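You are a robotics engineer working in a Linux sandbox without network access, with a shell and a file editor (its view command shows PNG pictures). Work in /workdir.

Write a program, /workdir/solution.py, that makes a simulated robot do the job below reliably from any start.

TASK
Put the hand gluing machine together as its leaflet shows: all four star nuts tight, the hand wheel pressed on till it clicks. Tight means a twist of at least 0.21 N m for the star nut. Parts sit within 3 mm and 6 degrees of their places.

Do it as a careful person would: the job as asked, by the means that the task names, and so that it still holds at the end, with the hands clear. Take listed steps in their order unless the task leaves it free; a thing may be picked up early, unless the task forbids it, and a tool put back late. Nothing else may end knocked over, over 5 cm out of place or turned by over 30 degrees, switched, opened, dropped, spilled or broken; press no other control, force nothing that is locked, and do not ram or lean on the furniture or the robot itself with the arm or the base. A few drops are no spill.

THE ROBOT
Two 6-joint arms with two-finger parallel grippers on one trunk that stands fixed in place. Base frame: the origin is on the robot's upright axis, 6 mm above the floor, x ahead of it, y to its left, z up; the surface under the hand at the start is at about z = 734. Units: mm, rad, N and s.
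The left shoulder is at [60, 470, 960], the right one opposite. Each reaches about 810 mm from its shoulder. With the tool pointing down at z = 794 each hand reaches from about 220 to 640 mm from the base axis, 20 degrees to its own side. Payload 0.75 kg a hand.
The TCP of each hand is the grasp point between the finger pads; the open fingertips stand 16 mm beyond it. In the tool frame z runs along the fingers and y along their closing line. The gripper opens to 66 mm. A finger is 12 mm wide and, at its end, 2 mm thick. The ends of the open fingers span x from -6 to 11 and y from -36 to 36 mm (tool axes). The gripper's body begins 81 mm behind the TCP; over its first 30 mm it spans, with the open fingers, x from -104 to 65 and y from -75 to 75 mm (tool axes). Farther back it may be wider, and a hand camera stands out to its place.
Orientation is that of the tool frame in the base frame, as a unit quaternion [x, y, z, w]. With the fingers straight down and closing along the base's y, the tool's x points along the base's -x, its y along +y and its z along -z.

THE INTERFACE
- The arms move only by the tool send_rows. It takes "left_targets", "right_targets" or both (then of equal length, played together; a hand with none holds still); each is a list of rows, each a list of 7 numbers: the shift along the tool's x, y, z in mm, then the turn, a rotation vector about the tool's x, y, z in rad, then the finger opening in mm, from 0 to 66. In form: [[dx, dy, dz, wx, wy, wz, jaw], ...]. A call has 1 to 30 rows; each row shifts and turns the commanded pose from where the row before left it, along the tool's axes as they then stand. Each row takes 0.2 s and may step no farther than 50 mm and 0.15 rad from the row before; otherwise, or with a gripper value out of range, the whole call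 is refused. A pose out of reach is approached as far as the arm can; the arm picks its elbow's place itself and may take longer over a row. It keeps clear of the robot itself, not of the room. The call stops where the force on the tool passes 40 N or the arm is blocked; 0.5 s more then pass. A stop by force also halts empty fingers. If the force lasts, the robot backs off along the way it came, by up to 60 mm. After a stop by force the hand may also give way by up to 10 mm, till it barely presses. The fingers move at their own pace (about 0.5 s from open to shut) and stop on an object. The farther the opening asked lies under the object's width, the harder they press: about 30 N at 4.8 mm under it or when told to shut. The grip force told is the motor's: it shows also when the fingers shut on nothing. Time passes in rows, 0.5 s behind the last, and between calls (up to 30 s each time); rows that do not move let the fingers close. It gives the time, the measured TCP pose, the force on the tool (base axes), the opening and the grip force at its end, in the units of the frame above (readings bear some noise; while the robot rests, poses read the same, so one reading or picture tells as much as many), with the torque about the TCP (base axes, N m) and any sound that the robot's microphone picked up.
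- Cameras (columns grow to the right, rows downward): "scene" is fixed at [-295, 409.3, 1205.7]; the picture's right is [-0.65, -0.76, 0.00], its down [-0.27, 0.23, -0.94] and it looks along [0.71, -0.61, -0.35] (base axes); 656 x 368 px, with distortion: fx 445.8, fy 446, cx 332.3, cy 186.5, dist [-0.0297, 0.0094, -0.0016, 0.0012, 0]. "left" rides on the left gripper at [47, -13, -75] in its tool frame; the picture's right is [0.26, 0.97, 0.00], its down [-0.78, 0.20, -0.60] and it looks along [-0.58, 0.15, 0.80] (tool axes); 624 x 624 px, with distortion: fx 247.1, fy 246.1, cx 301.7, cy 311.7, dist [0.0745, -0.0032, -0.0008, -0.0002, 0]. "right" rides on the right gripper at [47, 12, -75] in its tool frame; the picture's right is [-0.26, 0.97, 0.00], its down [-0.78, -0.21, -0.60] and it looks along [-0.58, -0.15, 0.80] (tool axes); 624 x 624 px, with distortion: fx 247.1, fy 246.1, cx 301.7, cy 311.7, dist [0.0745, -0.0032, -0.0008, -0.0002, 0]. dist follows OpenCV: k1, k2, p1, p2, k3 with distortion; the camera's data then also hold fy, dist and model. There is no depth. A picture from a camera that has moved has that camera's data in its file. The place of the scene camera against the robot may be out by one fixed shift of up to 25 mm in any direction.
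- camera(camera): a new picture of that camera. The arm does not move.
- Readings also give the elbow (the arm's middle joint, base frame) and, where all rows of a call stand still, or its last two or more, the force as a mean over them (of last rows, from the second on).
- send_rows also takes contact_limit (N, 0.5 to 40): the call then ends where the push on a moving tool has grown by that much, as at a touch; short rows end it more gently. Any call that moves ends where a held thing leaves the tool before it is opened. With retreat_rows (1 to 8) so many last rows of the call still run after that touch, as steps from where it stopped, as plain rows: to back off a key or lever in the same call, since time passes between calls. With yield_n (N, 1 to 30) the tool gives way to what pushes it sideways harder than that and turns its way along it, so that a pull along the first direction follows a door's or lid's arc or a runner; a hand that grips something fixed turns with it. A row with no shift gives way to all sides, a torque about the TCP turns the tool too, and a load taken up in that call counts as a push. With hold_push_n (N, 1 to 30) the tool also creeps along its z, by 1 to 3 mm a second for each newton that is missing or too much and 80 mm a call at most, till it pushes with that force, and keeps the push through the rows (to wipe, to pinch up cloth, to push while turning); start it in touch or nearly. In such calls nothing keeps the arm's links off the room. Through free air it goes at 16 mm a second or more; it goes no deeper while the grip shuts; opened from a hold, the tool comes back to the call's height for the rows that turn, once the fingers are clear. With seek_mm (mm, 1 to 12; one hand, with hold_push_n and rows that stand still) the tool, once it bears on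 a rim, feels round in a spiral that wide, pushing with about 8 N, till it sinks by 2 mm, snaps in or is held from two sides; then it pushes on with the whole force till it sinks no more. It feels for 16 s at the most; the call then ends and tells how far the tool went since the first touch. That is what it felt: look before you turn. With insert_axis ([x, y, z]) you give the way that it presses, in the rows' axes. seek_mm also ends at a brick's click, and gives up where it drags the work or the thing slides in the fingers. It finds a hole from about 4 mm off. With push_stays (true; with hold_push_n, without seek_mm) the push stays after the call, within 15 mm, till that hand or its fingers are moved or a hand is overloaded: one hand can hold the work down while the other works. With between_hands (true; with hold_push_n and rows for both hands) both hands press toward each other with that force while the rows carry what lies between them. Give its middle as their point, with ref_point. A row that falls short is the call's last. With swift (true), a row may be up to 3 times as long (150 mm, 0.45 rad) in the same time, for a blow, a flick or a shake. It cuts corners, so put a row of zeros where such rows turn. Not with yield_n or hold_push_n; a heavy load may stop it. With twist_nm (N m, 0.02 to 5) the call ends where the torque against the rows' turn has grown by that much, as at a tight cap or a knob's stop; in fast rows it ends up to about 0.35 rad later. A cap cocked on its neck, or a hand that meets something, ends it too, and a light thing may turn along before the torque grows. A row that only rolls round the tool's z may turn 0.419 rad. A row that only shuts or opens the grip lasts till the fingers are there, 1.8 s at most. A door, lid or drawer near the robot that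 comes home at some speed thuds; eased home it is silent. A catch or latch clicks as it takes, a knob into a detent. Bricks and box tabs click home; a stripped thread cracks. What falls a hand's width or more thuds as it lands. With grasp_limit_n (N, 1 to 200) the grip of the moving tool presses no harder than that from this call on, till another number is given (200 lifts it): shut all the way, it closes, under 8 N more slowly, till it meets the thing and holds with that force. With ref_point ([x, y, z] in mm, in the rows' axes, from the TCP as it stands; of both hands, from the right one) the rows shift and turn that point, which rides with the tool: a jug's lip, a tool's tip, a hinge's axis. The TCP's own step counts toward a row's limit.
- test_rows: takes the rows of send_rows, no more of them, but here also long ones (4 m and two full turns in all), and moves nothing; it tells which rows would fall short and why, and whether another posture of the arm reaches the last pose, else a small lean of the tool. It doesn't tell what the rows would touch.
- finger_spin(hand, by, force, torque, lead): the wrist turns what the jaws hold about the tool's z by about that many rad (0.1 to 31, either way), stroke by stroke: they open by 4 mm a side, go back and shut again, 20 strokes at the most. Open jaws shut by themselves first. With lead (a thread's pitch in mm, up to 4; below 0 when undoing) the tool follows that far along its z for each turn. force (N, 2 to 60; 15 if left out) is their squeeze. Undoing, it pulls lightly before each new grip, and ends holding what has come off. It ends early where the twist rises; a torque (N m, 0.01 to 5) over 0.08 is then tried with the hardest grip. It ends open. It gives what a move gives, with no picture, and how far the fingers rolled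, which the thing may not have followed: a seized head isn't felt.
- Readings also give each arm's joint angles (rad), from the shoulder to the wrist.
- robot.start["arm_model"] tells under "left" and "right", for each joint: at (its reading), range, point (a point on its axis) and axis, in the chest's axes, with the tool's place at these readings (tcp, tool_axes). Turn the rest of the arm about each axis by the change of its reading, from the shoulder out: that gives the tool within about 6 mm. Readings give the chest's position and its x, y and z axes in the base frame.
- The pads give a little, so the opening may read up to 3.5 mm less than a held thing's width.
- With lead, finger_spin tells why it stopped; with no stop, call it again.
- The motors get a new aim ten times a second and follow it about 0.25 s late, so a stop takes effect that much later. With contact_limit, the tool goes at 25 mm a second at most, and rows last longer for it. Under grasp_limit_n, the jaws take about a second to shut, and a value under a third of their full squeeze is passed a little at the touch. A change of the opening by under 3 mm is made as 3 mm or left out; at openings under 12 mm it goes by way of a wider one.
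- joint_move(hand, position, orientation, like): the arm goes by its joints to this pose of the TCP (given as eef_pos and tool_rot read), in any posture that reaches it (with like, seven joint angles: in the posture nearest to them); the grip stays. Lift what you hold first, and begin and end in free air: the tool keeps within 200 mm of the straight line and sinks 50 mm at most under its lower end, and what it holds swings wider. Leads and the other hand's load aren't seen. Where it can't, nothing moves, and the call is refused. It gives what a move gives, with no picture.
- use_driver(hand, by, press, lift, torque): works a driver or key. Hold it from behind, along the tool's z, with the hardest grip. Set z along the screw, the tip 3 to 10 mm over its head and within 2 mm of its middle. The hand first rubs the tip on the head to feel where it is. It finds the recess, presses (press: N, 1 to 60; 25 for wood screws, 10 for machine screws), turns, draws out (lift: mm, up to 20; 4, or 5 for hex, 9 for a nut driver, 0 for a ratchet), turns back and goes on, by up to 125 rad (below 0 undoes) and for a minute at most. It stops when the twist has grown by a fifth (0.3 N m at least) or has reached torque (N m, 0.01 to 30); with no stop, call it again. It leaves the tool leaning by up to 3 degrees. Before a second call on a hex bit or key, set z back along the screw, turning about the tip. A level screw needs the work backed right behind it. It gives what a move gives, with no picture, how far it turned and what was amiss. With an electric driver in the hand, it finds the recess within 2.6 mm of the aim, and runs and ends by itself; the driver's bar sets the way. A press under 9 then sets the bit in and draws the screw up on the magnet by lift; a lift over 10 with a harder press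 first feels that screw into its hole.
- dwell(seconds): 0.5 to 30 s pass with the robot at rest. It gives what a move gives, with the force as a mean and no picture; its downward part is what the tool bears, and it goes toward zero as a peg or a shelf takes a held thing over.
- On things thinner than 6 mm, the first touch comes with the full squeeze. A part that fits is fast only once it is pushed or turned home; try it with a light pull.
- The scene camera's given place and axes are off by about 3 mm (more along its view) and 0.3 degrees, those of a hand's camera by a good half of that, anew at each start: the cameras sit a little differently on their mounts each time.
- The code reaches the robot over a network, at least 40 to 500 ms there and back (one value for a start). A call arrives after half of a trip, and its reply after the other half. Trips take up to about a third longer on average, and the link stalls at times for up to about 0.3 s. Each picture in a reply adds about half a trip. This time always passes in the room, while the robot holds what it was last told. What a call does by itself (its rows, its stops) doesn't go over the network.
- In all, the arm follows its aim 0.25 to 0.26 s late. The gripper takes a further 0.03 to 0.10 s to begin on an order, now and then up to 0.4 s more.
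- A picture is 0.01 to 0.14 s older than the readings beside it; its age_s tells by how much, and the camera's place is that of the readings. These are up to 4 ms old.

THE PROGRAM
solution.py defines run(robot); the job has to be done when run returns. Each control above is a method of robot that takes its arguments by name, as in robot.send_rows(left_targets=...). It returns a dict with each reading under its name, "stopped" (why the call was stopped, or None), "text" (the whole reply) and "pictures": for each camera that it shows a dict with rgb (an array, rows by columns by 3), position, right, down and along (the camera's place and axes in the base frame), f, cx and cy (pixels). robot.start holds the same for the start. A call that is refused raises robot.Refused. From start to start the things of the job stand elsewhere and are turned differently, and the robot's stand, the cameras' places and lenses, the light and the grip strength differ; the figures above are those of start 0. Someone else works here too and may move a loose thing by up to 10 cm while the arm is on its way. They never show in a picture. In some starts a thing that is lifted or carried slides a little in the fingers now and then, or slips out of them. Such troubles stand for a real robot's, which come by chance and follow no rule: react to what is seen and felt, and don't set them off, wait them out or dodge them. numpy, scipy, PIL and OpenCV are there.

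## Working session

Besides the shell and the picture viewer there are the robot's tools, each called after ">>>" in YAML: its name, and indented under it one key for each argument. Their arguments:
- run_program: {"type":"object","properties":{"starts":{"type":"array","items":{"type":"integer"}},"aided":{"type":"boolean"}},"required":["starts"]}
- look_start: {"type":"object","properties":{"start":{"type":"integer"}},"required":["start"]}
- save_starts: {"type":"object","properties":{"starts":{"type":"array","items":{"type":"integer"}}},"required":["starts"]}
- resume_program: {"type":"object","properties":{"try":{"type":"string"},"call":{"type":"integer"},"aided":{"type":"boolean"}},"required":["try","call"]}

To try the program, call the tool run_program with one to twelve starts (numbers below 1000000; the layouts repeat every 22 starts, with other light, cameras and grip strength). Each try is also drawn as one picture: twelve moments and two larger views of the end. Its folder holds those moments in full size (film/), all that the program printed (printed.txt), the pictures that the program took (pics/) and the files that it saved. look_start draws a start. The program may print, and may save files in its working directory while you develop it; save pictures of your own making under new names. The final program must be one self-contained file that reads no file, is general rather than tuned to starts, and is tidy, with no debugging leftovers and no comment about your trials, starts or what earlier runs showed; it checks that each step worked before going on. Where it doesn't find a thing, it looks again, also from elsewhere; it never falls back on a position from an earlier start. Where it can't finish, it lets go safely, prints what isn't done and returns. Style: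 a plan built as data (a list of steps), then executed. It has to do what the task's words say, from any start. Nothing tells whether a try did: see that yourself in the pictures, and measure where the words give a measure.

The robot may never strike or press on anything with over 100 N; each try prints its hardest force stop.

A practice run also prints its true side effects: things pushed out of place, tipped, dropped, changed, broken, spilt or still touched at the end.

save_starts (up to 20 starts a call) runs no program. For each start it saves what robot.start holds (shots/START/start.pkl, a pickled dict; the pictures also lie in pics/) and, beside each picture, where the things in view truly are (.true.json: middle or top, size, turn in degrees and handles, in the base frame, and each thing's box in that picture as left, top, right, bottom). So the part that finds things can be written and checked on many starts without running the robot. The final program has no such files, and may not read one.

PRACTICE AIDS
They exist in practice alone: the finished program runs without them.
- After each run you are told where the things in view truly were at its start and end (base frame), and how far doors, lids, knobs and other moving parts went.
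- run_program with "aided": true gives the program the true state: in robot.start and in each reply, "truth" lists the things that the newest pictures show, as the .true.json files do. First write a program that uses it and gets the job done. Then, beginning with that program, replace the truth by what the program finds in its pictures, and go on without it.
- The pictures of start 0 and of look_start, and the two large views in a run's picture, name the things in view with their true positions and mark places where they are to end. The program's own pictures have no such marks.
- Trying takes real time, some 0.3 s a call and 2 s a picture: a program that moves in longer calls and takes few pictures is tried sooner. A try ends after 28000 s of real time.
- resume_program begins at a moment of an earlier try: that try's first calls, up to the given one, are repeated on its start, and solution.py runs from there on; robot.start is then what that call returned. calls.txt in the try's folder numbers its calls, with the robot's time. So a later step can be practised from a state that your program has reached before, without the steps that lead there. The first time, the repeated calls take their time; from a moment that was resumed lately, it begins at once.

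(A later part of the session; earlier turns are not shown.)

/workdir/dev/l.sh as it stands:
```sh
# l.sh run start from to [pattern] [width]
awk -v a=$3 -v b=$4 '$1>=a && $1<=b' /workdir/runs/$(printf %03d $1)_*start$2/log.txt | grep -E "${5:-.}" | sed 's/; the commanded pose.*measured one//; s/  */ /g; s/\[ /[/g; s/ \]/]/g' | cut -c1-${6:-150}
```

>>> run_program:
  starts: [45,57,49,47,48,55,59,60,54,63,44,56]

```text
start 45: the program ran to its end; ended at 2967 s after 1700 calls; force stops 0; side effects: none; picture: runs/027_start45/film.png
truly, at the start (base frame, mm): small glue trough middle [353.0, -76.0, 763.0], turned -75.0 degrees; steel glue roller middle [629.0, -194.0, 772.0], turned 88.0 degrees; rubber top roller middle [614.0, -266.0, 772.0], turned 88.0 degrees; bearing block middle [532.0, 94.0, 765.0], turned -118.0 degrees; bearing block middle [613.0, 134.0, 765.0], turned -62.0 degrees; pressure pad middle [496.0, 270.0, 759.0], turned -154.0 degrees; rubber spring middle [594.0, 51.0, 753.0], turned 51.0 degrees; bridge bar middle [504.0, 158.0, 750.0], turned -91.0 degrees; bearing block middle [394.0, 169.0, 765.0], turned -110.0 degrees; bearing block middle [602.0, 189.0, 765.0], turned -70.0 degrees; pressure pad middle [572.0, 244.0, 759.0], turned -25.0 degrees; rubber spring middle [298.0, 47.0, 753.0], turned 6.0 degrees; bridge bar middle [400.0, 322.0, 750.0], turned 110.0 degrees; feed plate middle [370.0, 241.0, 766.0], turned 13.0 degrees; stripper comb middle [567.0, -395.0, 766.0], turned 8.0 degrees; star nut middle [421.0, 116.0, 754.0], turned 78.0 degrees
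truly, at the end (base frame, mm): small glue trough middle [516.0, -54.0, 775.0], turned 100.0 degrees; steel glue roller middle [519.0, -66.0, 804.0], turned -170.0 degrees; rubber top roller middle [517.0, -55.0, 845.0], turned 10.0 degrees; bearing block middle [503.0, 28.0, 832.0], turned -80.0 degrees; bearing block middle [531.0, -138.0, 832.0], turned -80.0 degrees; pressure pad middle [502.0, 28.0, 866.0], turned -80.0 degrees; rubber spring middle [532.0, -137.0, 878.0], turned 82.0 degrees; bridge bar middle [503.0, 28.0, 892.0], turned -81.0 degrees; bearing block middle [532.0, -138.0, 791.0], turned 100.0 degrees; bearing block middle [503.0, 29.0, 791.0], turned -80.0 degrees; pressure pad middle [531.0, -137.0, 866.0], turned 100.0 degrees; rubber spring middle [502.0, 28.0, 878.0], turned 47.0 degrees; bridge bar middle [532.0, -137.0, 892.0], turned -81.0 degrees; feed plate middle [469.0, -64.0, 827.0], turned -80.0 degrees; stripper comb middle [565.0, -47.0, 827.0], turned 99.0 degrees; star nut middle [531.0, 33.0, 906.0], turned 8.0 degrees
rubber spring on the left pad: the rubber spring has slid too far in the fingers
The machine is put together.

start 57: the program ran to its end; ended at 3060 s after 1879 calls; force stops 0; side effects: none; picture: runs/027_start57/film.png
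truly, at the start (base frame, mm): small glue trough middle [388.0, -102.0, 758.0], turned -83.0 degrees; steel glue roller middle [598.0, -208.0, 767.0], turned 101.0 degrees; rubber top roller middle [599.0, -281.0, 767.0], turned 101.0 degrees; bearing block middle [499.0, 81.0, 761.0], turned -80.0 degrees; bearing block middle [573.0, 94.0, 761.0], turned -62.0 degrees; pressure pad middle [310.0, -107.0, 754.0], turned -109.0 degrees; rubber spring middle [253.0, 241.0, 748.0], turned 55.0 degrees; bridge bar middle [653.0, 69.0, 745.0], turned -154.0 degrees; bearing block middle [454.0, 126.0, 761.0], turned -86.0 degrees; bearing block middle [586.0, 194.0, 761.0], turned -90.0 degrees; pressure pad middle [623.0, -88.0, 754.0], turned 134.0 degrees; rubber spring middle [338.0, 47.0, 748.0], turned -80.0 degrees; bridge bar middle [628.0, 279.0, 745.0], turned -51.0 degrees; feed plate middle [382.0, 218.0, 761.0], turned 8.0 degrees; stripper comb middle [653.0, -376.0, 761.0], turned -23.0 degrees; star nut middle [599.0, 10.0, 749.0], turned -161.0 degrees
truly, at the end (base frame, mm): small glue trough middle [501.0, -89.0, 770.0], turned -82.0 degrees; steel glue roller middle [502.0, -100.0, 799.0], turned 8.0 degrees; rubber top roller middle [501.0, -91.0, 840.0], turned -172.0 degrees; bearing block middle [489.0, -6.0, 827.0], turned 98.0 degrees; bearing block middle [512.0, -173.0, 827.0], turned -82.0 degrees; pressure pad middle [512.0, -173.0, 861.0], turned 98.0 degrees; rubber spring middle [512.0, -172.0, 874.0], turned 152.0 degrees; bridge bar middle [513.0, -172.0, 887.0], turned 98.0 degrees; bearing block middle [513.0, -172.0, 787.0], turned -82.0 degrees; bearing block middle [489.0, -6.0, 787.0], turned -82.0 degrees; pressure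 pad middle [489.0, -6.0, 861.0], turned 98.0 degrees; rubber spring middle [488.0, -6.0, 874.0], turned -152.0 degrees; bridge bar middle [489.0, -6.0, 887.0], turned -81.0 degrees; feed plate middle [452.0, -96.0, 822.0], turned -82.0 degrees; stripper comb middle [549.0, -82.0, 822.0], turned 98.0 degrees; star nut middle [484.0, -176.0, 901.0], turned 99.0 degrees
bearing block low in the left slot: the bearing block is not where it was
bearing block high in the left slot: the bearing block stuck on its way in
rubber spring on the right pad: the rubber spring is not where it was
stripper comb on the rear pins: the right arm was stopped: stopped in row 9 (right hand): the held thing left the tool; the commanded pose is now the measured one
feed plate on the front pins: the feed plate has slid too far in the fingers
feed plate on the front pins: the left arm was stopped: stopped in row 6 (left hand): the arm was blocked; the commanded pose is now the measured one
feed plate on the front pins: the feed plate is not where it was
The machine is put together.

start 49: the program ran to its end; ended at 1999 s after 1122 calls; force stops 0; side effects: none; picture: runs/027_start49/film.png
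truly, at the start (base frame, mm): small glue trough middle [283.0, -199.0, 752.0], turned -83.0 degrees; steel glue roller middle [471.0, -377.0, 761.0], turned 88.0 degrees; rubber top roller middle [455.0, -449.0, 761.0], turned 88.0 degrees; bearing block middle [452.0, -42.0, 755.0], turned -93.0 degrees; bearing block middle [577.0, -44.0, 755.0], turned -70.0 degrees; pressure pad middle [377.0, -65.0, 748.0], turned -164.0 degrees; rubber spring middle [405.0, -6.0, 743.0], turned -67.0 degrees; bridge bar middle [618.0, 208.0, 739.0], turned -71.0 degrees; bearing block middle [424.0, 46.0, 755.0], turned -68.0 degrees; bearing block middle [516.0, -74.0, 755.0], turned -71.0 degrees; pressure pad middle [585.0, -130.0, 748.0], turned -166.0 degrees; rubber spring middle [537.0, 15.0, 743.0], turned 56.0 degrees; bridge bar middle [542.0, 97.0, 739.0], turned 126.0 degrees; feed plate middle [350.0, 111.0, 755.0], turned -1.0 degrees; stripper comb middle [480.0, -553.0, 755.0], turned -1.0 degrees; star nut middle [268.0, -45.0, 743.0], turned -114.0 degrees
truly, at the end (base frame, mm): small glue trough middle [428.0, -204.0, 764.0], turned 90.0 degrees; steel glue roller middle [429.0, -215.0, 793.0], turned 0.0 degrees; rubber top roller middle [429.0, -205.0, 834.0], turned -180.0 degrees; bearing block middle [429.0, -119.0, 821.0], turned 90.0 degrees; bearing block middle [429.0, -287.0, 781.0], turned -90.0 degrees; pressure pad middle [429.0, -119.0, 855.0], turned -90.0 degrees; rubber spring middle [429.0, -119.0, 868.0], turned 89.0 degrees; bridge bar middle [429.0, -119.0, 881.0], turned 89.0 degrees; bearing block middle [429.0, -119.0, 781.0], turned -90.0 degrees; bearing block middle [429.0, -287.0, 821.0], turned 90.0 degrees; pressure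 pad middle [429.0, -287.0, 855.0], turned 90.0 degrees; rubber spring middle [428.0, -287.0, 868.0], turned 4.0 degrees; bridge bar middle [430.0, -287.0, 881.0], turned -90.0 degrees; feed plate middle [381.0, -203.0, 816.0], turned -89.0 degrees; stripper comb middle [478.0, -204.0, 816.0], turned 90.0 degrees; star nut middle [400.0, -119.0, 895.0], turned 90.0 degrees
bridge bar on the left studs: the left arm was stopped: stopped in row 6 (left hand): the held thing left the tool; the commanded pose is now the measured one
bridge bar on the right studs: the bridge bar is not where it was
The machine is put together.

start 47: the program ran to its end; ended at 1997 s after 1187 calls; force stops 0; side effects: none; picture: runs/027_start47/film.png
truly, at the start (base frame, mm): small glue trough middle [246.0, -239.0, 754.0], turned -92.0 degrees; steel glue roller middle [425.0, -365.0, 763.0], turned 77.0 degrees; rubber top roller middle [396.0, -432.0, 763.0], turned 77.0 degrees; bearing block middle [477.0, -44.0, 756.0], turned -95.0 degrees; bearing block middle [541.0, -44.0, 756.0], turned -103.0 degrees; pressure pad middle [362.0, 58.0, 749.0], turned -159.0 degrees; rubber spring middle [603.0, 90.0, 744.0], turned 83.0 degrees; bridge bar middle [533.0, 94.0, 741.0], turned 135.0 degrees; bearing block middle [460.0, 25.0, 756.0], turned -111.0 degrees; bearing block middle [599.0, -9.0, 756.0], turned -95.0 degrees; pressure pad middle [589.0, -80.0, 749.0], turned -102.0 degrees; rubber spring middle [537.0, -83.0, 744.0], turned -119.0 degrees; bridge bar middle [447.0, 192.0, 741.0], turned -100.0 degrees; feed plate middle [418.0, 123.0, 757.0], turned -2.0 degrees; stripper comb middle [435.0, -535.0, 757.0], turned 0.0 degrees;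 star nut middle [408.0, -46.0, 745.0], turned 67.0 degrees
truly, at the end (base frame, mm): small glue trough middle [430.0, -212.0, 766.0], turned 80.0 degrees; steel glue roller middle [427.0, -225.0, 795.0], turned 169.0 degrees; rubber top roller middle [430.0, -212.0, 835.0], turned 170.0 degrees; bearing block middle [445.0, -127.0, 782.0], turned -100.0 degrees; bearing block middle [414.0, -293.0, 782.0], turned -101.0 degrees; pressure pad middle [446.0, -128.0, 857.0], turned 79.0 degrees; rubber spring middle [445.0, -129.0, 869.0], turned -73.0 degrees; bridge bar middle [416.0, -293.0, 883.0], turned 80.0 degrees; bearing block middle [445.0, -128.0, 823.0], turned 80.0 degrees; bearing block middle [414.0, -293.0, 823.0], turned 79.0 degrees; pressure pad middle [414.0, -292.0, 857.0], turned -101.0 degrees; rubber spring middle [415.0, -292.0, 869.0], turned -132.0 degrees; bridge bar middle [447.0, -128.0, 883.0], turned 79.0 degrees; feed plate middle [383.0, -201.0, 818.0], turned -100.0 degrees; stripper comb middle [478.0, -219.0, 818.0], turned 79.0 degrees; star nut middle [417.0, -123.0, 897.0], turned 29.0 degrees
bridge bar on the right studs: the bridge bar is not where it was
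hand wheel clicked onto the shaft: the fingers did not get round the hand wheel
hand wheel clicked onto the shaft: the fingers did not get round the hand wheel
hand wheel clicked onto the shaft: the fingers did not get round the hand wheel
hand wheel clicked onto the shaft: the fingers did not get round the hand wheel
hand wheel clicked onto the shaft: the fingers did not get round the hand wheel
hand wheel clicked onto the shaft: the fingers did not get round the hand wheel
hand wheel clicked onto the shaft: the fingers did not get round the hand wheel
hand wheel clicked onto the shaft: the fingers did not get round the hand wheel
hand wheel clicked onto the shaft: the fingers did not get round the hand wheel
hand wheel clicked onto the shaft: the fingers did not get round the hand wheel
Stopping: too many tries
Not done: hand wheel clicked onto the shaft

start 48: the program ran to its end; ended at 98 s after 51 calls; force stops 0; side effects: none; picture: runs/027_start48/film.png
truly, at the start (base frame, mm): small glue trough middle [205.0, -705.0, 755.0], turned -89.0 degrees; steel glue roller middle [450.0, -884.0, 764.0], turned 86.0 degrees; rubber top roller middle [432.0, -955.0, 764.0], turned 86.0 degrees; bearing block middle [347.0, -564.0, 757.0], turned -66.0 degrees; bearing block middle [419.0, -581.0, 757.0], turned -125.0 degrees; pressure pad middle [488.0, -738.0, 750.0], turned 168.0 degrees; rubber spring middle [296.0, -615.0, 745.0], turned 161.0 degrees; bridge bar middle [502.0, -471.0, 742.0], turned -110.0 degrees; bearing block middle [366.0, -452.0, 757.0], turned -114.0 degrees; bearing block middle [541.0, -562.0, 757.0], turned -99.0 degrees; pressure pad middle [245.0, -447.0, 750.0], turned -33.0 degrees; rubber spring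 middle [472.0, -595.0, 745.0], turned -11.0 degrees; bridge bar middle [501.0, -356.0, 742.0], turned 36.0 degrees; feed plate middle [360.0, -378.0, 758.0], turned -8.0 degrees; stripper comb middle [350.0, -1028.0, 758.0], turned -13.0 degrees; star nut middle [216.0, -587.0, 746.0], turned -77.0 degrees
truly, at the end (base frame, mm): small glue trough middle [205.0, -705.0, 755.0], turned -89.0 degrees; steel glue roller middle [450.0, -884.0, 764.0], turned 86.0 degrees; rubber top roller middle [432.0, -955.0, 764.0], turned 86.0 degrees; bearing block middle [347.0, -564.0, 757.0], turned -66.0 degrees; bearing block middle [419.0, -581.0, 757.0], turned -125.0 degrees; pressure pad middle [488.0, -738.0, 750.0], turned 168.0 degrees; rubber spring middle [296.0, -615.0, 745.0], turned 161.0 degrees; bridge bar middle [502.0, -471.0, 742.0], turned -110.0 degrees; bearing block middle [366.0, -452.0, 757.0], turned -114.0 degrees; bearing block middle [541.0, -562.0, 757.0], turned -99.0 degrees; pressure pad middle [245.0, -447.0, 750.0], turned -33.0 degrees; bridge bar middle [501.0, -356.0, 742.0], turned 36.0 degrees; feed plate middle [360.0, -378.0, 758.0], turned -8.0 degrees; stripper comb middle [350.0, -1028.0, 758.0], turned -13.0 degrees; star nut middle [216.0, -587.0, 746.0], turned -77.0 degrees; star nut middle [352.0, -309.0, 746.0], turned -52.0 degrees
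Stopping: the machine's frame was not found
Not done: bearing block low in the left slot
Not done: bearing block low in the right slot
Not done: trough between its locators
Not done: steel roller in the lower blocks
Not done: bearing block high in the left slot
Not done: bearing block high in the right slot
Not done: rubber roller in the upper blocks
Not done: pressure pad in the left slot
Not done: pressure pad in the right slot
Not done: rubber spring on the left pad
Not done: rubber spring on the right pad
Not done: bridge bar on the left studs
Not done: bridge bar on the right studs
Not done: star nut tight on the rear left stud
Not done: star nut tight on the front left stud
Not done: star nut tight on the rear right stud
Not done: star nut tight on the front right stud
Not done: stripper comb on the rear pins
Not done: feed plate on the front pins
Not done: hand wheel clicked onto the shaft

start 55: the program ran to its end; ended at 1734 s after 994 calls; force stops 0; side effects: none; picture: runs/027_start55/film.png
truly, at the start (base frame, mm): small glue trough middle [310.0, -204.0, 765.0], turned -99.0 degrees; steel glue roller middle [583.0, -432.0, 774.0], turned 93.0 degrees; rubber top roller middle [574.0, -504.0, 774.0], turned 93.0 degrees; bearing block middle [431.0, -166.0, 767.0], turned -100.0 degrees; bearing block middle [593.0, -168.0, 767.0], turned -105.0 degrees; pressure pad middle [320.0, 108.0, 760.0], turned 5.0 degrees; rubber spring middle [613.0, -106.0, 755.0], turned -34.0 degrees; bridge bar middle [559.0, -26.0, 752.0], turned -6.0 degrees; bearing block middle [486.0, -97.0, 767.0], turned -79.0 degrees; bearing block middle [505.0, -147.0, 767.0], turned -88.0 degrees; pressure pad middle [427.0, -68.0, 760.0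], turned 179.0 degrees; rubber spring middle [542.0, -290.0, 755.0], turned 120.0 degrees; bridge bar middle [622.0, 96.0, 752.0], turned 22.0 degrees; feed plate middle [325.0, 40.0, 768.0], turned 0.0 degrees; stripper comb middle [482.0, -600.0, 768.0], turned 6.0 degrees; star nut middle [592.0, -337.0, 756.0], turned 93.0 degrees
truly, at the end (base frame, mm): small glue trough middle [446.0, -298.0, 777.0], turned -92.0 degrees; steel glue roller middle [446.0, -309.0, 806.0], turned -2.0 degrees; rubber top roller middle [446.0, -299.0, 846.0], turned 178.0 degrees; bearing block middle [443.0, -381.0, 834.0], turned 88.0 degrees; bearing block middle [449.0, -213.0, 793.0], turned 88.0 degrees; pressure pad middle [443.0, -382.0, 868.0], turned 88.0 degrees; bridge bar middle [450.0, -214.0, 894.0], turned -92.0 degrees; bearing block middle [443.0, -381.0, 793.0], turned 88.0 degrees; bearing block middle [449.0, -213.0, 834.0], turned 88.0 degrees; pressure pad middle [449.0, -214.0, 868.0], turned 88.0 degrees; rubber spring middle [449.0, -213.0, 880.0], turned 128.0 degrees; bridge bar middle [444.0, -381.0, 894.0], turned -92.0 degrees; feed plate middle [398.0, -296.0, 829.0], turned -92.0 degrees; star nut middle [420.0, -213.0, 908.0], turned -15.0 degrees; star nut middle [478.0, -215.0, 908.0], turned -57.0 degrees; star nut middle [414.0, -381.0, 908.0], turned -14.0 degrees
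stripper comb on the rear pins: the right arm was stopped: stopped in row 5 (right hand): the held thing left the tool; the commanded pose is now the measured one
stripper comb on the rear pins: the right arm was stopped: stopped in row 17 (right hand): the held thing left the tool; the commanded pose is now the measured one
The machine is put together.

start 59: the program ran to its end; ended at 2180 s after 1063 calls; force stops 0; side effects: none; picture: runs/027_start59/film.png
truly, at the start (base frame, mm): small glue trough middle [319.0, -130.0, 763.0], turned -87.0 degrees; steel glue roller middle [501.0, -346.0, 772.0], turned 85.0 degrees; rubber top roller middle [481.0, -416.0, 772.0], turned 85.0 degrees; bearing block middle [445.0, -40.0, 766.0], turned -94.0 degrees; bearing block middle [557.0, -23.0, 766.0], turned -100.0 degrees; pressure pad middle [596.0, -185.0, 759.0], turned -143.0 degrees; rubber spring middle [376.0, -42.0, 754.0], turned 22.0 degrees; bridge bar middle [491.0, 73.0, 750.0], turned -108.0 degrees; bearing block middle [475.0, 13.0, 766.0], turned -73.0 degrees; bearing block middle [594.0, 26.0, 766.0], turned -80.0 degrees; pressure pad middle [542.0, -131.0, 759.0], turned 178.0 degrees; rubber spring middle [302.0, -290.0, 754.0], turned 49.0 degrees; bridge bar middle [533.0, 148.0, 750.0], turned 61.0 degrees; feed plate middle [332.0, 109.0, 766.0], turned -3.0 degrees; stripper comb middle [444.0, -532.0, 766.0], turned -5.0 degrees; star nut middle [238.0, -117.0, 754.0], turned -93.0 degrees
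truly, at the end (base frame, mm): small glue trough middle [433.0, -198.0, 775.0], turned -89.0 degrees; steel glue roller middle [432.0, -209.0, 804.0], turned 1.0 degrees; rubber top roller middle [433.0, -199.0, 845.0], turned -179.0 degrees; bearing block middle [433.0, -282.0, 792.0], turned -90.0 degrees; bearing block middle [431.0, -113.0, 832.0], turned -89.0 degrees; pressure pad middle [431.0, -113.0, 866.0], turned 91.0 degrees; rubber spring middle [433.0, -281.0, 879.0], turned -144.0 degrees; bridge bar middle [434.0, -281.0, 892.0], turned 91.0 degrees; bearing block middle [431.0, -113.0, 792.0], turned -89.0 degrees; bearing block middle [434.0, -282.0, 832.0], turned -89.0 degrees; pressure pad middle [433.0, -281.0, 866.0], turned -89.0 degrees; rubber spring middle [432.0, -114.0, 879.0], turned -95.0 degrees; bridge bar middle [432.0, -113.0, 892.0], turned -89.0 degrees; feed plate middle [384.0, -198.0, 827.0], turned -89.0 degrees; stripper comb middle [480.0, -197.0, 827.0], turned 90.0 degrees; star nut middle [462.0, -281.0, 906.0], turned -159.0 degrees
bearing block high in the right slot: the bearing block is not where it was
The machine is put together.

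start 60: the program ran to its end; ended at 2332 s after 1150 calls; force stops 0; side effects: none; picture: runs/027_start60/film.png
truly, at the start (base frame, mm): small glue trough middle [628.0, -169.0, 756.0], turned -71.0 degrees; steel glue roller middle [588.0, -387.0, 765.0], turned 89.0 degrees; rubber top roller middle [574.0, -459.0, 765.0], turned 89.0 degrees; bearing block middle [405.0, -35.0, 758.0], turned -99.0 degrees; bearing block middle [553.0, -48.0, 758.0], turned -56.0 degrees; pressure pad middle [373.0, -240.0, 751.0], turned -16.0 degrees; rubber spring middle [421.0, -100.0, 746.0], turned 46.0 degrees; bridge bar middle [608.0, 117.0, 743.0], turned 131.0 degrees; bearing block middle [482.0, 42.0, 758.0], turned -47.0 degrees; bearing block middle [608.0, 8.0, 758.0], turned -51.0 degrees; pressure pad middle [284.0, -140.0, 751.0], turned -30.0 degrees; rubber spring middle [541.0, 86.0, 746.0], turned -104.0 degrees; bridge bar middle [324.0, 135.0, 743.0], turned -68.0 degrees; feed plate middle [351.0, 66.0, 759.0], turned 12.0 degrees; stripper comb middle [617.0, -552.0, 759.0], turned 16.0 degrees; star nut middle [295.0, -214.0, 747.0], turned -68.0 degrees
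truly, at the end (base frame, mm): small glue trough middle [481.0, -232.0, 768.0], turned 97.0 degrees; steel glue roller middle [484.0, -242.0, 797.0], turned 7.0 degrees; rubber top roller middle [482.0, -232.0, 837.0], turned -173.0 degrees; bearing block middle [471.0, -147.0, 784.0], turned 97.0 degrees; bearing block middle [493.0, -314.0, 784.0], turned -83.0 degrees; pressure pad middle [492.0, -315.0, 858.0], turned 97.0 degrees; rubber spring middle [470.0, -147.0, 871.0], turned 109.0 degrees; bridge bar middle [494.0, -314.0, 885.0], turned 97.0 degrees; bearing block middle [471.0, -147.0, 825.0], turned -83.0 degrees; bearing block middle [493.0, -315.0, 825.0], turned -83.0 degrees; pressure pad middle [471.0, -147.0, 858.0], turned -83.0 degrees; rubber spring middle [492.0, -315.0, 871.0], turned -124.0 degrees; bridge bar middle [472.0, -148.0, 885.0], turned -83.0 degrees; feed plate middle [433.0, -238.0, 820.0], turned -83.0 degrees; stripper comb middle [529.0, -225.0, 820.0], turned 97.0 degrees; star nut middle [521.0, -310.0, 899.0], turned 3.0 degrees
bridge bar on the left studs: the left arm was stopped: stopped in row 4 (left hand): the held thing left the tool; the commanded pose is now the measured one
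bridge bar on the right studs: the bridge bar is not where it was
The machine is put together.

start 54: the program ran to its end; ended at 1907 s after 1062 calls; force stops 0; side effects: none; picture: runs/027_start54/film.png
truly, at the start (base frame, mm): small glue trough middle [282.0, -334.0, 759.0], turned -76.0 degrees; steel glue roller middle [561.0, -521.0, 768.0], turned 79.0 degrees; rubber top roller middle [534.0, -589.0, 768.0], turned 79.0 degrees; bearing block middle [417.0, -187.0, 761.0], turned -62.0 degrees; bearing block middle [551.0, -317.0, 761.0], turned -114.0 degrees; pressure pad middle [532.0, -213.0, 754.0], turned -28.0 degrees; rubber spring middle [241.0, -111.0, 749.0], turned 110.0 degrees; bridge bar middle [512.0, -74.0, 746.0], turned -98.0 degrees; bearing block middle [398.0, -242.0, 761.0], turned -92.0 degrees; bearing block middle [508.0, -137.0, 761.0], turned -119.0 degrees; pressure pad middle [478.0, -215.0, 754.0], turned -81.0 degrees; rubber spring middle [405.0, 29.0, 749.0], turned -26.0 degrees; bridge bar middle [505.0, 8.0, 746.0], turned 39.0 degrees; feed plate middle [358.0, -58.0, 762.0], turned -5.0 degrees; stripper comb middle [487.0, -704.0, 762.0], turned -5.0 degrees; star nut middle [325.0, -141.0, 750.0], turned -171.0 degrees
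truly, at the end (base frame, mm): small glue trough middle [436.0, -363.0, 771.0], turned 91.0 degrees; steel glue roller middle [436.0, -375.0, 800.0], turned 1.0 degrees; rubber top roller middle [436.0, -366.0, 840.0], turned -179.0 degrees; bearing block middle [437.0, -448.0, 787.0], turned -89.0 degrees; bearing block middle [435.0, -280.0, 787.0], turned -89.0 degrees; pressure pad middle [434.0, -280.0, 861.0], turned -89.0 degrees; rubber spring middle [434.0, -280.0, 874.0], turned -57.0 degrees; bridge bar middle [435.0, -280.0, 888.0], turned 91.0 degrees; bearing block middle [437.0, -449.0, 828.0], turned -89.0 degrees; bearing block middle [435.0, -280.0, 828.0], turned -89.0 degrees; pressure pad middle [437.0, -448.0, 861.0], turned -89.0 degrees; rubber spring middle [436.0, -447.0, 874.0], turned 73.0 degrees; bridge bar middle [438.0, -448.0, 888.0], turned 91.0 degrees; feed plate middle [387.0, -364.0, 823.0], turned -89.0 degrees; stripper comb middle [484.0, -363.0, 823.0], turned 91.0 degrees; star nut middle [463.0, -280.0, 902.0], turned 47.0 degrees
bearing block low in the left slot: the bearing block is not where it was
bridge bar on the right studs: no way was found to move the part
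The machine is put together.

start 63: the program ran to its end; ended at 2030 s after 1190 calls; force stops 0; side effects: none; picture: runs/027_start63/film.png
truly, at the start (base frame, mm): small glue trough middle [272.0, -209.0, 752.0], turned -69.0 degrees; steel glue roller middle [470.0, -319.0, 761.0], turned 101.0 degrees; rubber top roller middle [471.0, -392.0, 761.0], turned 101.0 degrees; bearing block middle [312.0, -25.0, 755.0], turned -92.0 degrees; bearing block middle [565.0, -44.0, 755.0], turned -104.0 degrees; pressure pad middle [299.0, -76.0, 748.0], turned -45.0 degrees; rubber spring middle [531.0, -190.0, 742.0], turned 0.0 degrees; bridge bar middle [498.0, 75.0, 739.0], turned -101.0 degrees; bearing block middle [509.0, -35.0, 755.0], turned -108.0 degrees; bearing block middle [440.0, 5.0, 755.0], turned -103.0 degrees; pressure pad middle [379.0, -36.0, 748.0], turned -62.0 degrees; rubber spring middle [565.0, -155.0, 742.0], turned 27.0 degrees; bridge bar middle [515.0, 188.0, 739.0], turned 94.0 degrees; feed plate middle [332.0, 151.0, 755.0], turned -27.0 degrees; stripper comb middle [512.0, -493.0, 755.0], turned 14.0 degrees; star nut middle [306.0, 41.0, 743.0], turned 22.0 degrees
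truly, at the end (base frame, mm): small glue trough middle [411.0, -178.0, 764.0], turned 90.0 degrees; steel glue roller middle [410.0, -188.0, 793.0], turned 180.0 degrees; rubber top roller middle [411.0, -176.0, 834.0], turned 180.0 degrees; bearing block middle [411.0, -92.0, 781.0], turned 90.0 degrees; bearing block middle [411.0, -261.0, 821.0], turned -90.0 degrees; pressure pad middle [410.0, -93.0, 855.0], turned -90.0 degrees; rubber spring middle [410.0, -93.0, 868.0], turned 25.0 degrees; bridge bar middle [411.0, -260.0, 881.0], turned 90.0 degrees; bearing block middle [411.0, -93.0, 821.0], turned 90.0 degrees; bearing block middle [410.0, -261.0, 781.0], turned 90.0 degrees; pressure pad middle [411.0, -260.0, 855.0], turned -90.0 degrees; rubber spring middle [412.0, -260.0, 868.0], turned 142.0 degrees; bridge bar middle [410.0, -92.0, 881.0], turned -90.0 degrees; feed plate middle [362.0, -177.0, 816.0], turned -90.0 degrees; stripper comb middle [460.0, -176.0, 816.0], turned 90.0 degrees; star nut middle [382.0, -93.0, 895.0], turned -11.0 degrees
bearing block low in the left slot: the bearing block is not where it was
trough between its locators: the trough does not sit right
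The machine is put together.

start 44: the program ran to its end; ended at 2101 s after 975 calls; force stops 0; side effects: none; picture: runs/027_start44/film.png
truly, at the start (base frame, mm): small glue trough middle [253.0, -154.0, 756.0], turned -89.0 degrees; steel glue roller middle [471.0, -359.0, 765.0], turned 100.0 degrees; rubber top roller middle [470.0, -432.0, 765.0], turned 100.0 degrees; bearing block middle [394.0, -8.0, 759.0], turned -94.0 degrees; bearing block middle [572.0, -104.0, 759.0], turned -90.0 degrees; pressure pad middle [334.0, -38.0, 752.0], turned -22.0 degrees; rubber spring middle [456.0, 169.0, 746.0], turned 130.0 degrees; bridge bar middle [565.0, 107.0, 743.0], turned 112.0 degrees; bearing block middle [514.0, -41.0, 759.0], turned -104.0 degrees; bearing block middle [459.0, -65.0, 759.0], turned -93.0 degrees; pressure pad middle [389.0, -80.0, 752.0], turned -114.0 degrees; rubber spring middle [309.0, 57.0, 746.0], turned 25.0 degrees; bridge bar middle [336.0, 192.0, 743.0], turned 73.0 degrees; feed plate middle [385.0, 108.0, 759.0], turned -5.0 degrees; stripper comb middle [399.0, -542.0, 759.0], turned -29.0 degrees; star nut middle [330.0, -99.0, 747.0], turned 52.0 degrees
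truly, at the end (base frame, mm): small glue trough middle [425.0, -213.0, 768.0], turned 86.0 degrees; steel glue roller middle [424.0, -226.0, 797.0], turned 176.0 degrees; rubber top roller middle [425.0, -214.0, 838.0], turned 176.0 degrees; bearing block middle [431.0, -130.0, 785.0], turned 86.0 degrees; bearing block middle [419.0, -297.0, 785.0], turned -94.0 degrees; pressure pad middle [431.0, -129.0, 859.0], turned -94.0 degrees; rubber spring middle [417.0, -297.0, 872.0], turned 74.0 degrees; bridge bar middle [418.0, -297.0, 885.0], turned -95.0 degrees; bearing block middle [431.0, -130.0, 825.0], turned -94.0 degrees; bearing block middle [419.0, -297.0, 825.0], turned 86.0 degrees; pressure pad middle [418.0, -297.0, 859.0], turned -95.0 degrees; rubber spring middle [431.0, -129.0, 872.0], turned -41.0 degrees; bridge bar middle [432.0, -129.0, 885.0], turned 85.0 degrees; feed plate middle [385.0, 108.0, 759.0], turned -5.0 degrees; stripper comb middle [530.0, -290.0, 743.0], turned 63.0 degrees; star nut middle [389.0, -295.0, 899.0], turned -172.0 degrees
stripper comb on the rear pins: the right arm was stopped: stopped in row 14 (right hand): the held thing left the tool; the commanded pose is now the measured one
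stripper comb on the rear pins: the fingers did not get round the stripper comb
stripper comb on the rear pins: the fingers did not get round the stripper comb
stripper comb on the rear pins: no way was found to move the part
stripper comb on the rear pins: no way was found to move the part
stripper comb on the rear pins: no way was found to move the part
stripper comb on the rear pins: no way was found to move the part
stripper comb on the rear pins: no way was found to move the part
stripper comb on the rear pins: no way was found to move the part
stripper comb on the rear pins: no way was found to move the part
Stopping: too many tries
Not done: stripper comb on the rear pins
Not done: feed plate on the front pins
Not done: hand wheel clicked onto the shaft

start 56: the program ran to its end; ended at 2236 s after 1327 calls; force stops 0; side effects: none; picture: runs/027_start56/film.png
truly, at the start (base frame, mm): small glue trough middle [370.0, -51.0, 762.0], turned -81.0 degrees; steel glue roller middle [631.0, -174.0, 771.0], turned 98.0 degrees; rubber top roller middle [629.0, -247.0, 771.0], turned 98.0 degrees; bearing block middle [456.0, 85.0, 765.0], turned -76.0 degrees; bearing block middle [603.0, 130.0, 765.0], turned -36.0 degrees; pressure pad middle [347.0, 82.0, 758.0], turned -95.0 degrees; rubber spring middle [397.0, 96.0, 752.0], turned 159.0 degrees; bridge bar middle [578.0, 289.0, 749.0], turned 8.0 degrees; bearing block middle [472.0, 177.0, 765.0], turned -109.0 degrees; bearing block middle [563.0, 203.0, 765.0], turned -101.0 degrees; pressure pad middle [268.0, 311.0, 758.0], turned 54.0 degrees; rubber spring middle [481.0, -178.0, 752.0], turned -111.0 degrees; bridge bar middle [474.0, 312.0, 749.0], turned 11.0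 degrees; feed plate middle [380.0, 253.0, 765.0], turned 2.0 degrees; stripper comb middle [537.0, -360.0, 765.0], turned 4.0 degrees; star nut middle [517.0, 93.0, 753.0], turned 142.0 degrees
truly, at the end (base frame, mm): small glue trough middle [492.0, -45.0, 774.0], turned -78.0 degrees; steel glue roller middle [495.0, -55.0, 803.0], turned 12.0 degrees; rubber top roller middle [494.0, -44.0, 844.0], turned 12.0 degrees; bearing block middle [510.0, -126.0, 831.0], turned 102.0 degrees; bearing block middle [476.0, 38.0, 831.0], turned -78.0 degrees; pressure pad middle [510.0, -126.0, 865.0], turned -78.0 degrees; rubber spring middle [476.0, 38.0, 878.0], turned -71.0 degrees; bridge bar middle [510.0, -126.0, 891.0], turned -78.0 degrees; bearing block middle [510.0, -127.0, 791.0], turned 102.0 degrees; bearing block middle [476.0, 38.0, 791.0], turned -78.0 degrees; pressure pad middle [476.0, 38.0, 865.0], turned -78.0 degrees; rubber spring middle [511.0, -126.0, 878.0], turned 166.0 degrees; bridge bar middle [476.0, 37.0, 891.0], turned 103.0 degrees; feed plate middle [446.0, -55.0, 826.0], turned -78.0 degrees; stripper comb middle [541.0, -34.0, 826.0], turned 101.0 degrees; star nut middle [481.0, -133.0, 905.0], turned 154.0 degrees
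bearing block high in the right slot: the bearing block is not where it was
The machine is put together.
```

>>> save_starts:
  starts: [100,101,102,103,104,105,106,107,108,109,110,111,112,113,114,115,116,117,118,119]

```text
shots/100: start.pkl, pics/000_scene.true.json, pics/000_right.true.json, pics/000_left.true.json
shots/101: start.pkl, pics/000_scene.true.json, pics/000_right.true.json, pics/000_left.true.json
shots/102: start.pkl, pics/000_scene.true.json, pics/000_right.true.json, pics/000_left.true.json
shots/103: start.pkl, pics/000_scene.true.json, pics/000_right.true.json, pics/000_left.true.json
shots/104: start.pkl, pics/000_scene.true.json, pics/000_right.true.json, pics/000_left.true.json
shots/105: start.pkl, pics/000_scene.true.json, pics/000_right.true.json, pics/000_left.true.json
shots/106: start.pkl, pics/000_scene.true.json, pics/000_right.true.json, pics/000_left.true.json
shots/107: start.pkl, pics/000_scene.true.json, pics/000_right.true.json, pics/000_left.true.json
shots/108: start.pkl, pics/000_scene.true.json, pics/000_right.true.json, pics/000_left.true.json
shots/109: start.pkl, pics/000_scene.true.json, pics/000_right.true.json, pics/000_left.true.json
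shots/110: start.pkl, pics/000_scene.true.json, pics/000_right.true.json, pics/000_left.true.json
shots/111: start.pkl, pics/000_scene.true.json, pics/000_right.true.json, pics/000_left.true.json
shots/112: start.pkl, pics/000_scene.true.json, pics/000_right.true.json, pics/000_left.true.json
shots/113: start.pkl, pics/000_scene.true.json, pics/000_right.true.json, pics/000_left.true.json
shots/114: start.pkl, pics/000_scene.true.json, pics/000_right.true.json, pics/000_left.true.json
shots/115: start.pkl, pics/000_scene.true.json, pics/000_right.true.json, pics/000_left.true.json
shots/116: start.pkl, pics/000_scene.true.json, pics/000_right.true.json, pics/000_left.true.json
shots/117: start.pkl, pics/000_scene.true.json, pics/000_right.true.json, pics/000_left.true.json
shots/118: start.pkl, pics/000_scene.true.json, pics/000_right.true.json, pics/000_left.true.json
shots/119: start.pkl, pics/000_scene.true.json, pics/000_right.true.json, pics/000_left.true.json
```

```bash
cd /workdir/runs; for d in 027_start55 027_start57 027_start44 026_start21; do echo == $d; awk '/MOVE stripper/{f=1} /MOVE feed/{f=0} f' $d/log.txt | grep -E "MOVE|gripped|in hand|STOP|SEARCH|SEAT|TROUBLE the f" | sed 's/; the commanded pose.*measured one//; s/  */ /g; s/\[ /[/g; s/stripper comb//; s/(right hand): the held thing left the tool//' | cut -c1-110; done
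```

```text
== 027_start55
 838 MOVE  on the rear pins right cost 1.2 drop 0 [14. 4.1 25.3 -2.4 2.4 90. ] t 1501.6
 850 gripped 11.5 11.0 [-2.3 -0.5 0.4 0.3 -0.3 -0. ]
 852 in hand [0.4 0.3 0.5 -0.2 0.2 -0. ] 0.84 
 853 STOP stopped in row 5  [-4.9, 0.3, -1.4] 0.0 [538.7 -541.5 898.5]
 869 SEARCH  [527.8 -528.4 766.1] [516.9 -560.1 761.8] [2.9 0. 9.6] 0.72 0.60
 869 MOVE  on the rear pins right cost 2.3 drop 0 [14. -4.8 27.1 4.7 4.7 -89.9] t 1547.7
 881 gripped 11.5 11.0 [1.9 -0.3 -0.2 -0.1 -0.3 0.2]
 883 in hand [0. 0. -0.3 0.2 0.4 -0. ] 0.88 
 884 STOP stopped in row 17  [-2.5, 0.3, -1.1] 0.0 [546.4 -506. 922.9]
 899 SEARCH  [572.3 -512.6 766.1] [552.6 -527.6 764.7] [0.1 0.3 10. ] 0.78 0.60
 899 MOVE  on the rear pins right cost 2.4 drop 0 [14. 3.9 22.8 -2.4 2.4 90. ] t 1603.2
 907 gripped 11.5 11.0 [-0. -0. 0.4 0.2 0.1 -0.1]
 909 in hand [-0.4 0.3 0.4 -0.1 0.2 0. ] 0.90 
 913 in hand [0.3 -0.1 4.5 0.3 0.3 -0.1] 0.86 
 917 in hand [-0. -0. 0.1 0.2 0.1 -0. ] 0.86 
 926 SEAT  [0.6 0.4 1.6 -0.3 -1.2 0.1] 0.85
== 027_start57
1693 MOVE  None right cost 9.3 drop 0 [14. -6.1 26.5 9.4 9.4 -89.6] t 2749.9
1707 gripped 11.5 11.0 [0.1 -0.7 0.3 0.1 0.2 -0. ]
1709 in hand [-0.9 -0.2 0.1 -0.3 -0.3 0. ] 0.89 
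1711 STOP stopped in row 9  [0.1, 1.8, 2.4] 0.0 [278.5 -73.6 886.4]
1727 SEARCH  [292.9 -88.9 758.6] [281.1 -79.5 747.7] [0.1 0. 10. ] 0.69 0.55
1727 MOVE  on the rear pins right cost 7.9 drop 10 [12.6 0. 27.9 0. -21. 0. ] t 2814.0
1735 gripped 31.5 31.2 [-0.5 -0.1 0.1 -0.1 -0.3 -0.2]
1737 in hand [-0.2 -0.1 -0.3 0.1 0.2 0. ] 0.86 
1740 in hand [0. 0. 0. 0.1 0. -0.1] 0.79 
1744 in hand [0.2 0. -0.2 0.1 -0.2 0.1] 0.73 
1755 SEAT  [0.1 0. 1.4 -0. -1.1 0.3] 0.81
== 027_start44
 909 MOVE  on the rear pins right cost 1.2 drop 0 [14. 4.1 25.3 -2.4 2.4 90. ] t 1956.4
 917 gripped 11.6 11.0 [0.8 -0.2 0.2 -0.2 0.4 -0. ]
 919 in hand [0.3 -0.1 0.6 -0.2 0. -0. ] 0.82 
 920 STOP stopped in row 14  [0.2, -0.7, 0.5] 0.0 [531.5 -300.5 993.7]
 936 SEARCH  [517.5 -293.7 760.5] [537.7 -289.6 745.1] [3.4 0. -9.4] 0.69 0.53
 936 MOVE  None right cost 103.7 drop 0 [16.1 0. -1.3 179.8 0. -9.4] t 2013.0
 946 TROUBLE the fingers did not get round the 
 948 MOVE  None right cost 105.2 drop 0 [16.1 0. -1.3 179.8 0. -9.4] t 2044.0
 957 TROUBLE the fingers did not get round the 
== 026_start21
1024 MOVE  on the rear pins right cost 2.1 drop 0 [14. -5.7 24.5 9.4 9.4 -89.6] t 1786.6
1033 gripped 11.5 11.0 [-0.7 0. 0.5 0.1 0.1 -0.3]
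1034 STOP stopped in row 6  [-3.8, 1.9, -1.2] 0.0 [626.5 -666.1 820.1]
1050 SEARCH  [638.5 -649.5 795.8] [622.9 -665.6 770.4] [-0.6 0. 10. ] 0.73 0.56
1050 MOVE  on the rear pins right cost 2.1 drop 0 [14. -6.7 26.2 11.8 11.8 -89.4] t 1844.4
1057 gripped 11.5 11.0 [0.2 0.1 -0.7 0.2 0.2 -0.1]
1059 in hand [-0.1 -0.1 -0.4 -0.2 -0.1 -0. ] 0.88 
1062 in hand [0. -0. -0.1 -0.1 0.1 -0. ] 0.90 
1066 in hand [0. 0. 0. -0.1 0. -0.1] 0.81 
1079 SEAT  [0.7 0.1 1.9 0.3 -1.2 -0.2] 0.86
```

```bash
cd /workdir; ls; ls src dev; wc -l src/*.py; cat shots/100/pics/000_scene.true.json | head -60
```

```text
dev
old
pics
runs
shots
solution.py
src
start0
dev:
__pycache__
an.py
bench.py
build.py
cal
cal2.pkl
cal2.py
cam.py
design.py
det.py
devrun.py
e.py
frame2.pkl
gt.py
inh.py
kfit.py
l.sh
lagfit.py
lay.py
leaflet.png
lib0.py
m.py
m1.py
m2.py
m3.py
mfit.py
mon.sh
mont.py
ortho.py
plat.py
poses2_0.pkl
poses2_1.pkl
poses2_2.pkl
poses2_4.pkl
poses2_7.pkl
rec.py
rs.py
s2.pkl
sfm.py
sheet.py
stub.py
sub.py
surv.py
t1.py
t10.py
t11.py
t12.py
t13.py
t14.py
t15.py
t16.py
t17.py
t18.py
t19.py
t2.py
t20.py
t21.py
t22.py
t23.py
t24.py
t25.py
t26.py
t27.py
t28.py
t29.py
t3.py
t30.py
t31.py
t4.py
t5.py
t6.py
t7.py
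t8.py
t9.py
tcal.py
tcal2.py
truths.py
tservo.py
view.py
x.py

src:
__pycache__
a_base.py
b_geom.py
c_arm.py
d_calib.py
e_models.py
f_find.py
g_plan.py
h_work.py
i_job.py
   245 src/a_base.py
   242 src/b_geom.py
   158 src/c_arm.py
    74 src/d_calib.py
   167 src/e_models.py
   338 src/f_find.py
   455 src/g_plan.py
   347 src/h_work.py
   285 src/i_job.py
  2311 total
{"time_s": 0.0, "things": [{"name": "small glue trough", "centre": [331.0, -110.0, 758.0], "size": [140.0, 60.0, 36.0], "yaw": -81.0, "tilt": 0, "foot_top_z": [740.0, 776.0], "box": [265, 224, 320, 271]}, {"name": "steel glue roller", "centre": [592.0, -233.0, 767.0], "size": [40.0, 40.0, 222.0], "yaw": 98.0, "tilt": 90, "foot_top_z": [744.0, 789.0], "box": [387, 229, 469, 261]}, {"name": "rubber top roller", "centre": [590.0, -306.0, 767.0], "size": [40.0, 40.0, 196.0], "yaw": 98.0, "tilt": 90, "foot_top_z": [744.0, 789.0], "box": [412, 242, 488, 279]}, {"name": "bearing block", "centre": [417.0, 26.0, 760.0], "size": [23.0, 36.0, 41.0], "yaw": -76.0, "tilt": 0, "foot_top_z": [740.0, 780.0], "box": [298, 208, 303, 224]}, {"name": "bearing block", "centre": [564.0, 71.0, 760.0], "size": [23.0, 36.0, 41.0], "yaw": -36.0, "tilt": 0, "foot_top_z": [740.0, 780.0], "box": [347, 192, 354, 212]}, {"name": "pressure pad", "centre": [308.0, 23.0, 753.0], "size": [23.0, 36.0, 27.0], "yaw": -95.0, "tilt": 0, "foot_top_z": [740.0, 767.0], "box": [255, 220, 272, 234]}, {"name": "rubber spring", "centre": [359.0, 37.0, 748.0], "size": [18.0, 17.0, 16.0], "yaw": 159.0, "tilt": 0, "foot_top_z": [740.0, 756.0], "box": [279, 218, 286, 226]}, {"name": "bridge bar", "centre": [539.0, 230.0, 745.0], "size": [22.0, 86.0, 10.0], "yaw": 8.0, "tilt": 0, "foot_top_z": [740.0, 750.0], "box": [318, 186, 322, 195]}, {"name": "bearing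 block", "centre": [434.0, 118.0, 760.0], "size": [23.0, 36.0, 41.0], "yaw": -109.0, "tilt": 0, "foot_top_z": [740.0, 780.0], "box": [294, 195, 304, 212]}, {"name": "bearing block", "centre": [524.0, 144.0, 760.0], "size": [23.0, 36.0, 41.0], "yaw": -101.0, "tilt": 0, "foot_top_z": [740.0, 780.0], "box": [321, 188, 325, 204]}, {"name": "pressure pad", "centre": [229.0, 252.0, 753.0], "size": [23.0, 36.0, 27.0], "yaw": 54.0, "tilt": 0, "foot_top_z": [740.0, 767.0], "box": [206, 195, 222, 207]}, {"name": "rubber spring", "centre": [442.0, -237.0, 748.0], "size": [18.0, 17.0, 16.0], "yaw": -111.0, "tilt": 0, "foot_top_z": [740.0, 756.0], "box": [362, 262, 372, 273]}, {"name": "bridge bar", "centre": [435.0, 253.0, 745.0], "size": [22.0, 86.0, 10.0], "yaw": 11.0, "tilt": 0, "foot_top_z": [740.0, 750.0], "box": [276, 187, 295, 200]}, {"name": "feed plate", "centre": [341.0, 194.0, 761.0], "size": [128.0, 57.0, 18.0], "yaw": 2.0, "tilt": 0, "foot_top_z": [752.0, 770.0], "box": [234, 191, 285, 209]}, {"name": "stripper comb", "centre": [498.0, -419.0, 761.0], "size": [128.0, 57.0, 18.0], "yaw": 4.0, "tilt": 0, "foot_top_z": [752.0, 770.0], "box": [409, 289, 492, 331]}, {"name": "star nut", "centre": [225.0, 68.0, 749.0], "size": [30.0, 29.0, 18.0], "yaw": -88.0, "tilt": 0, "foot_top_z": [740.0, 758.0], "box": [218, 221, 231, 232]}]}
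```

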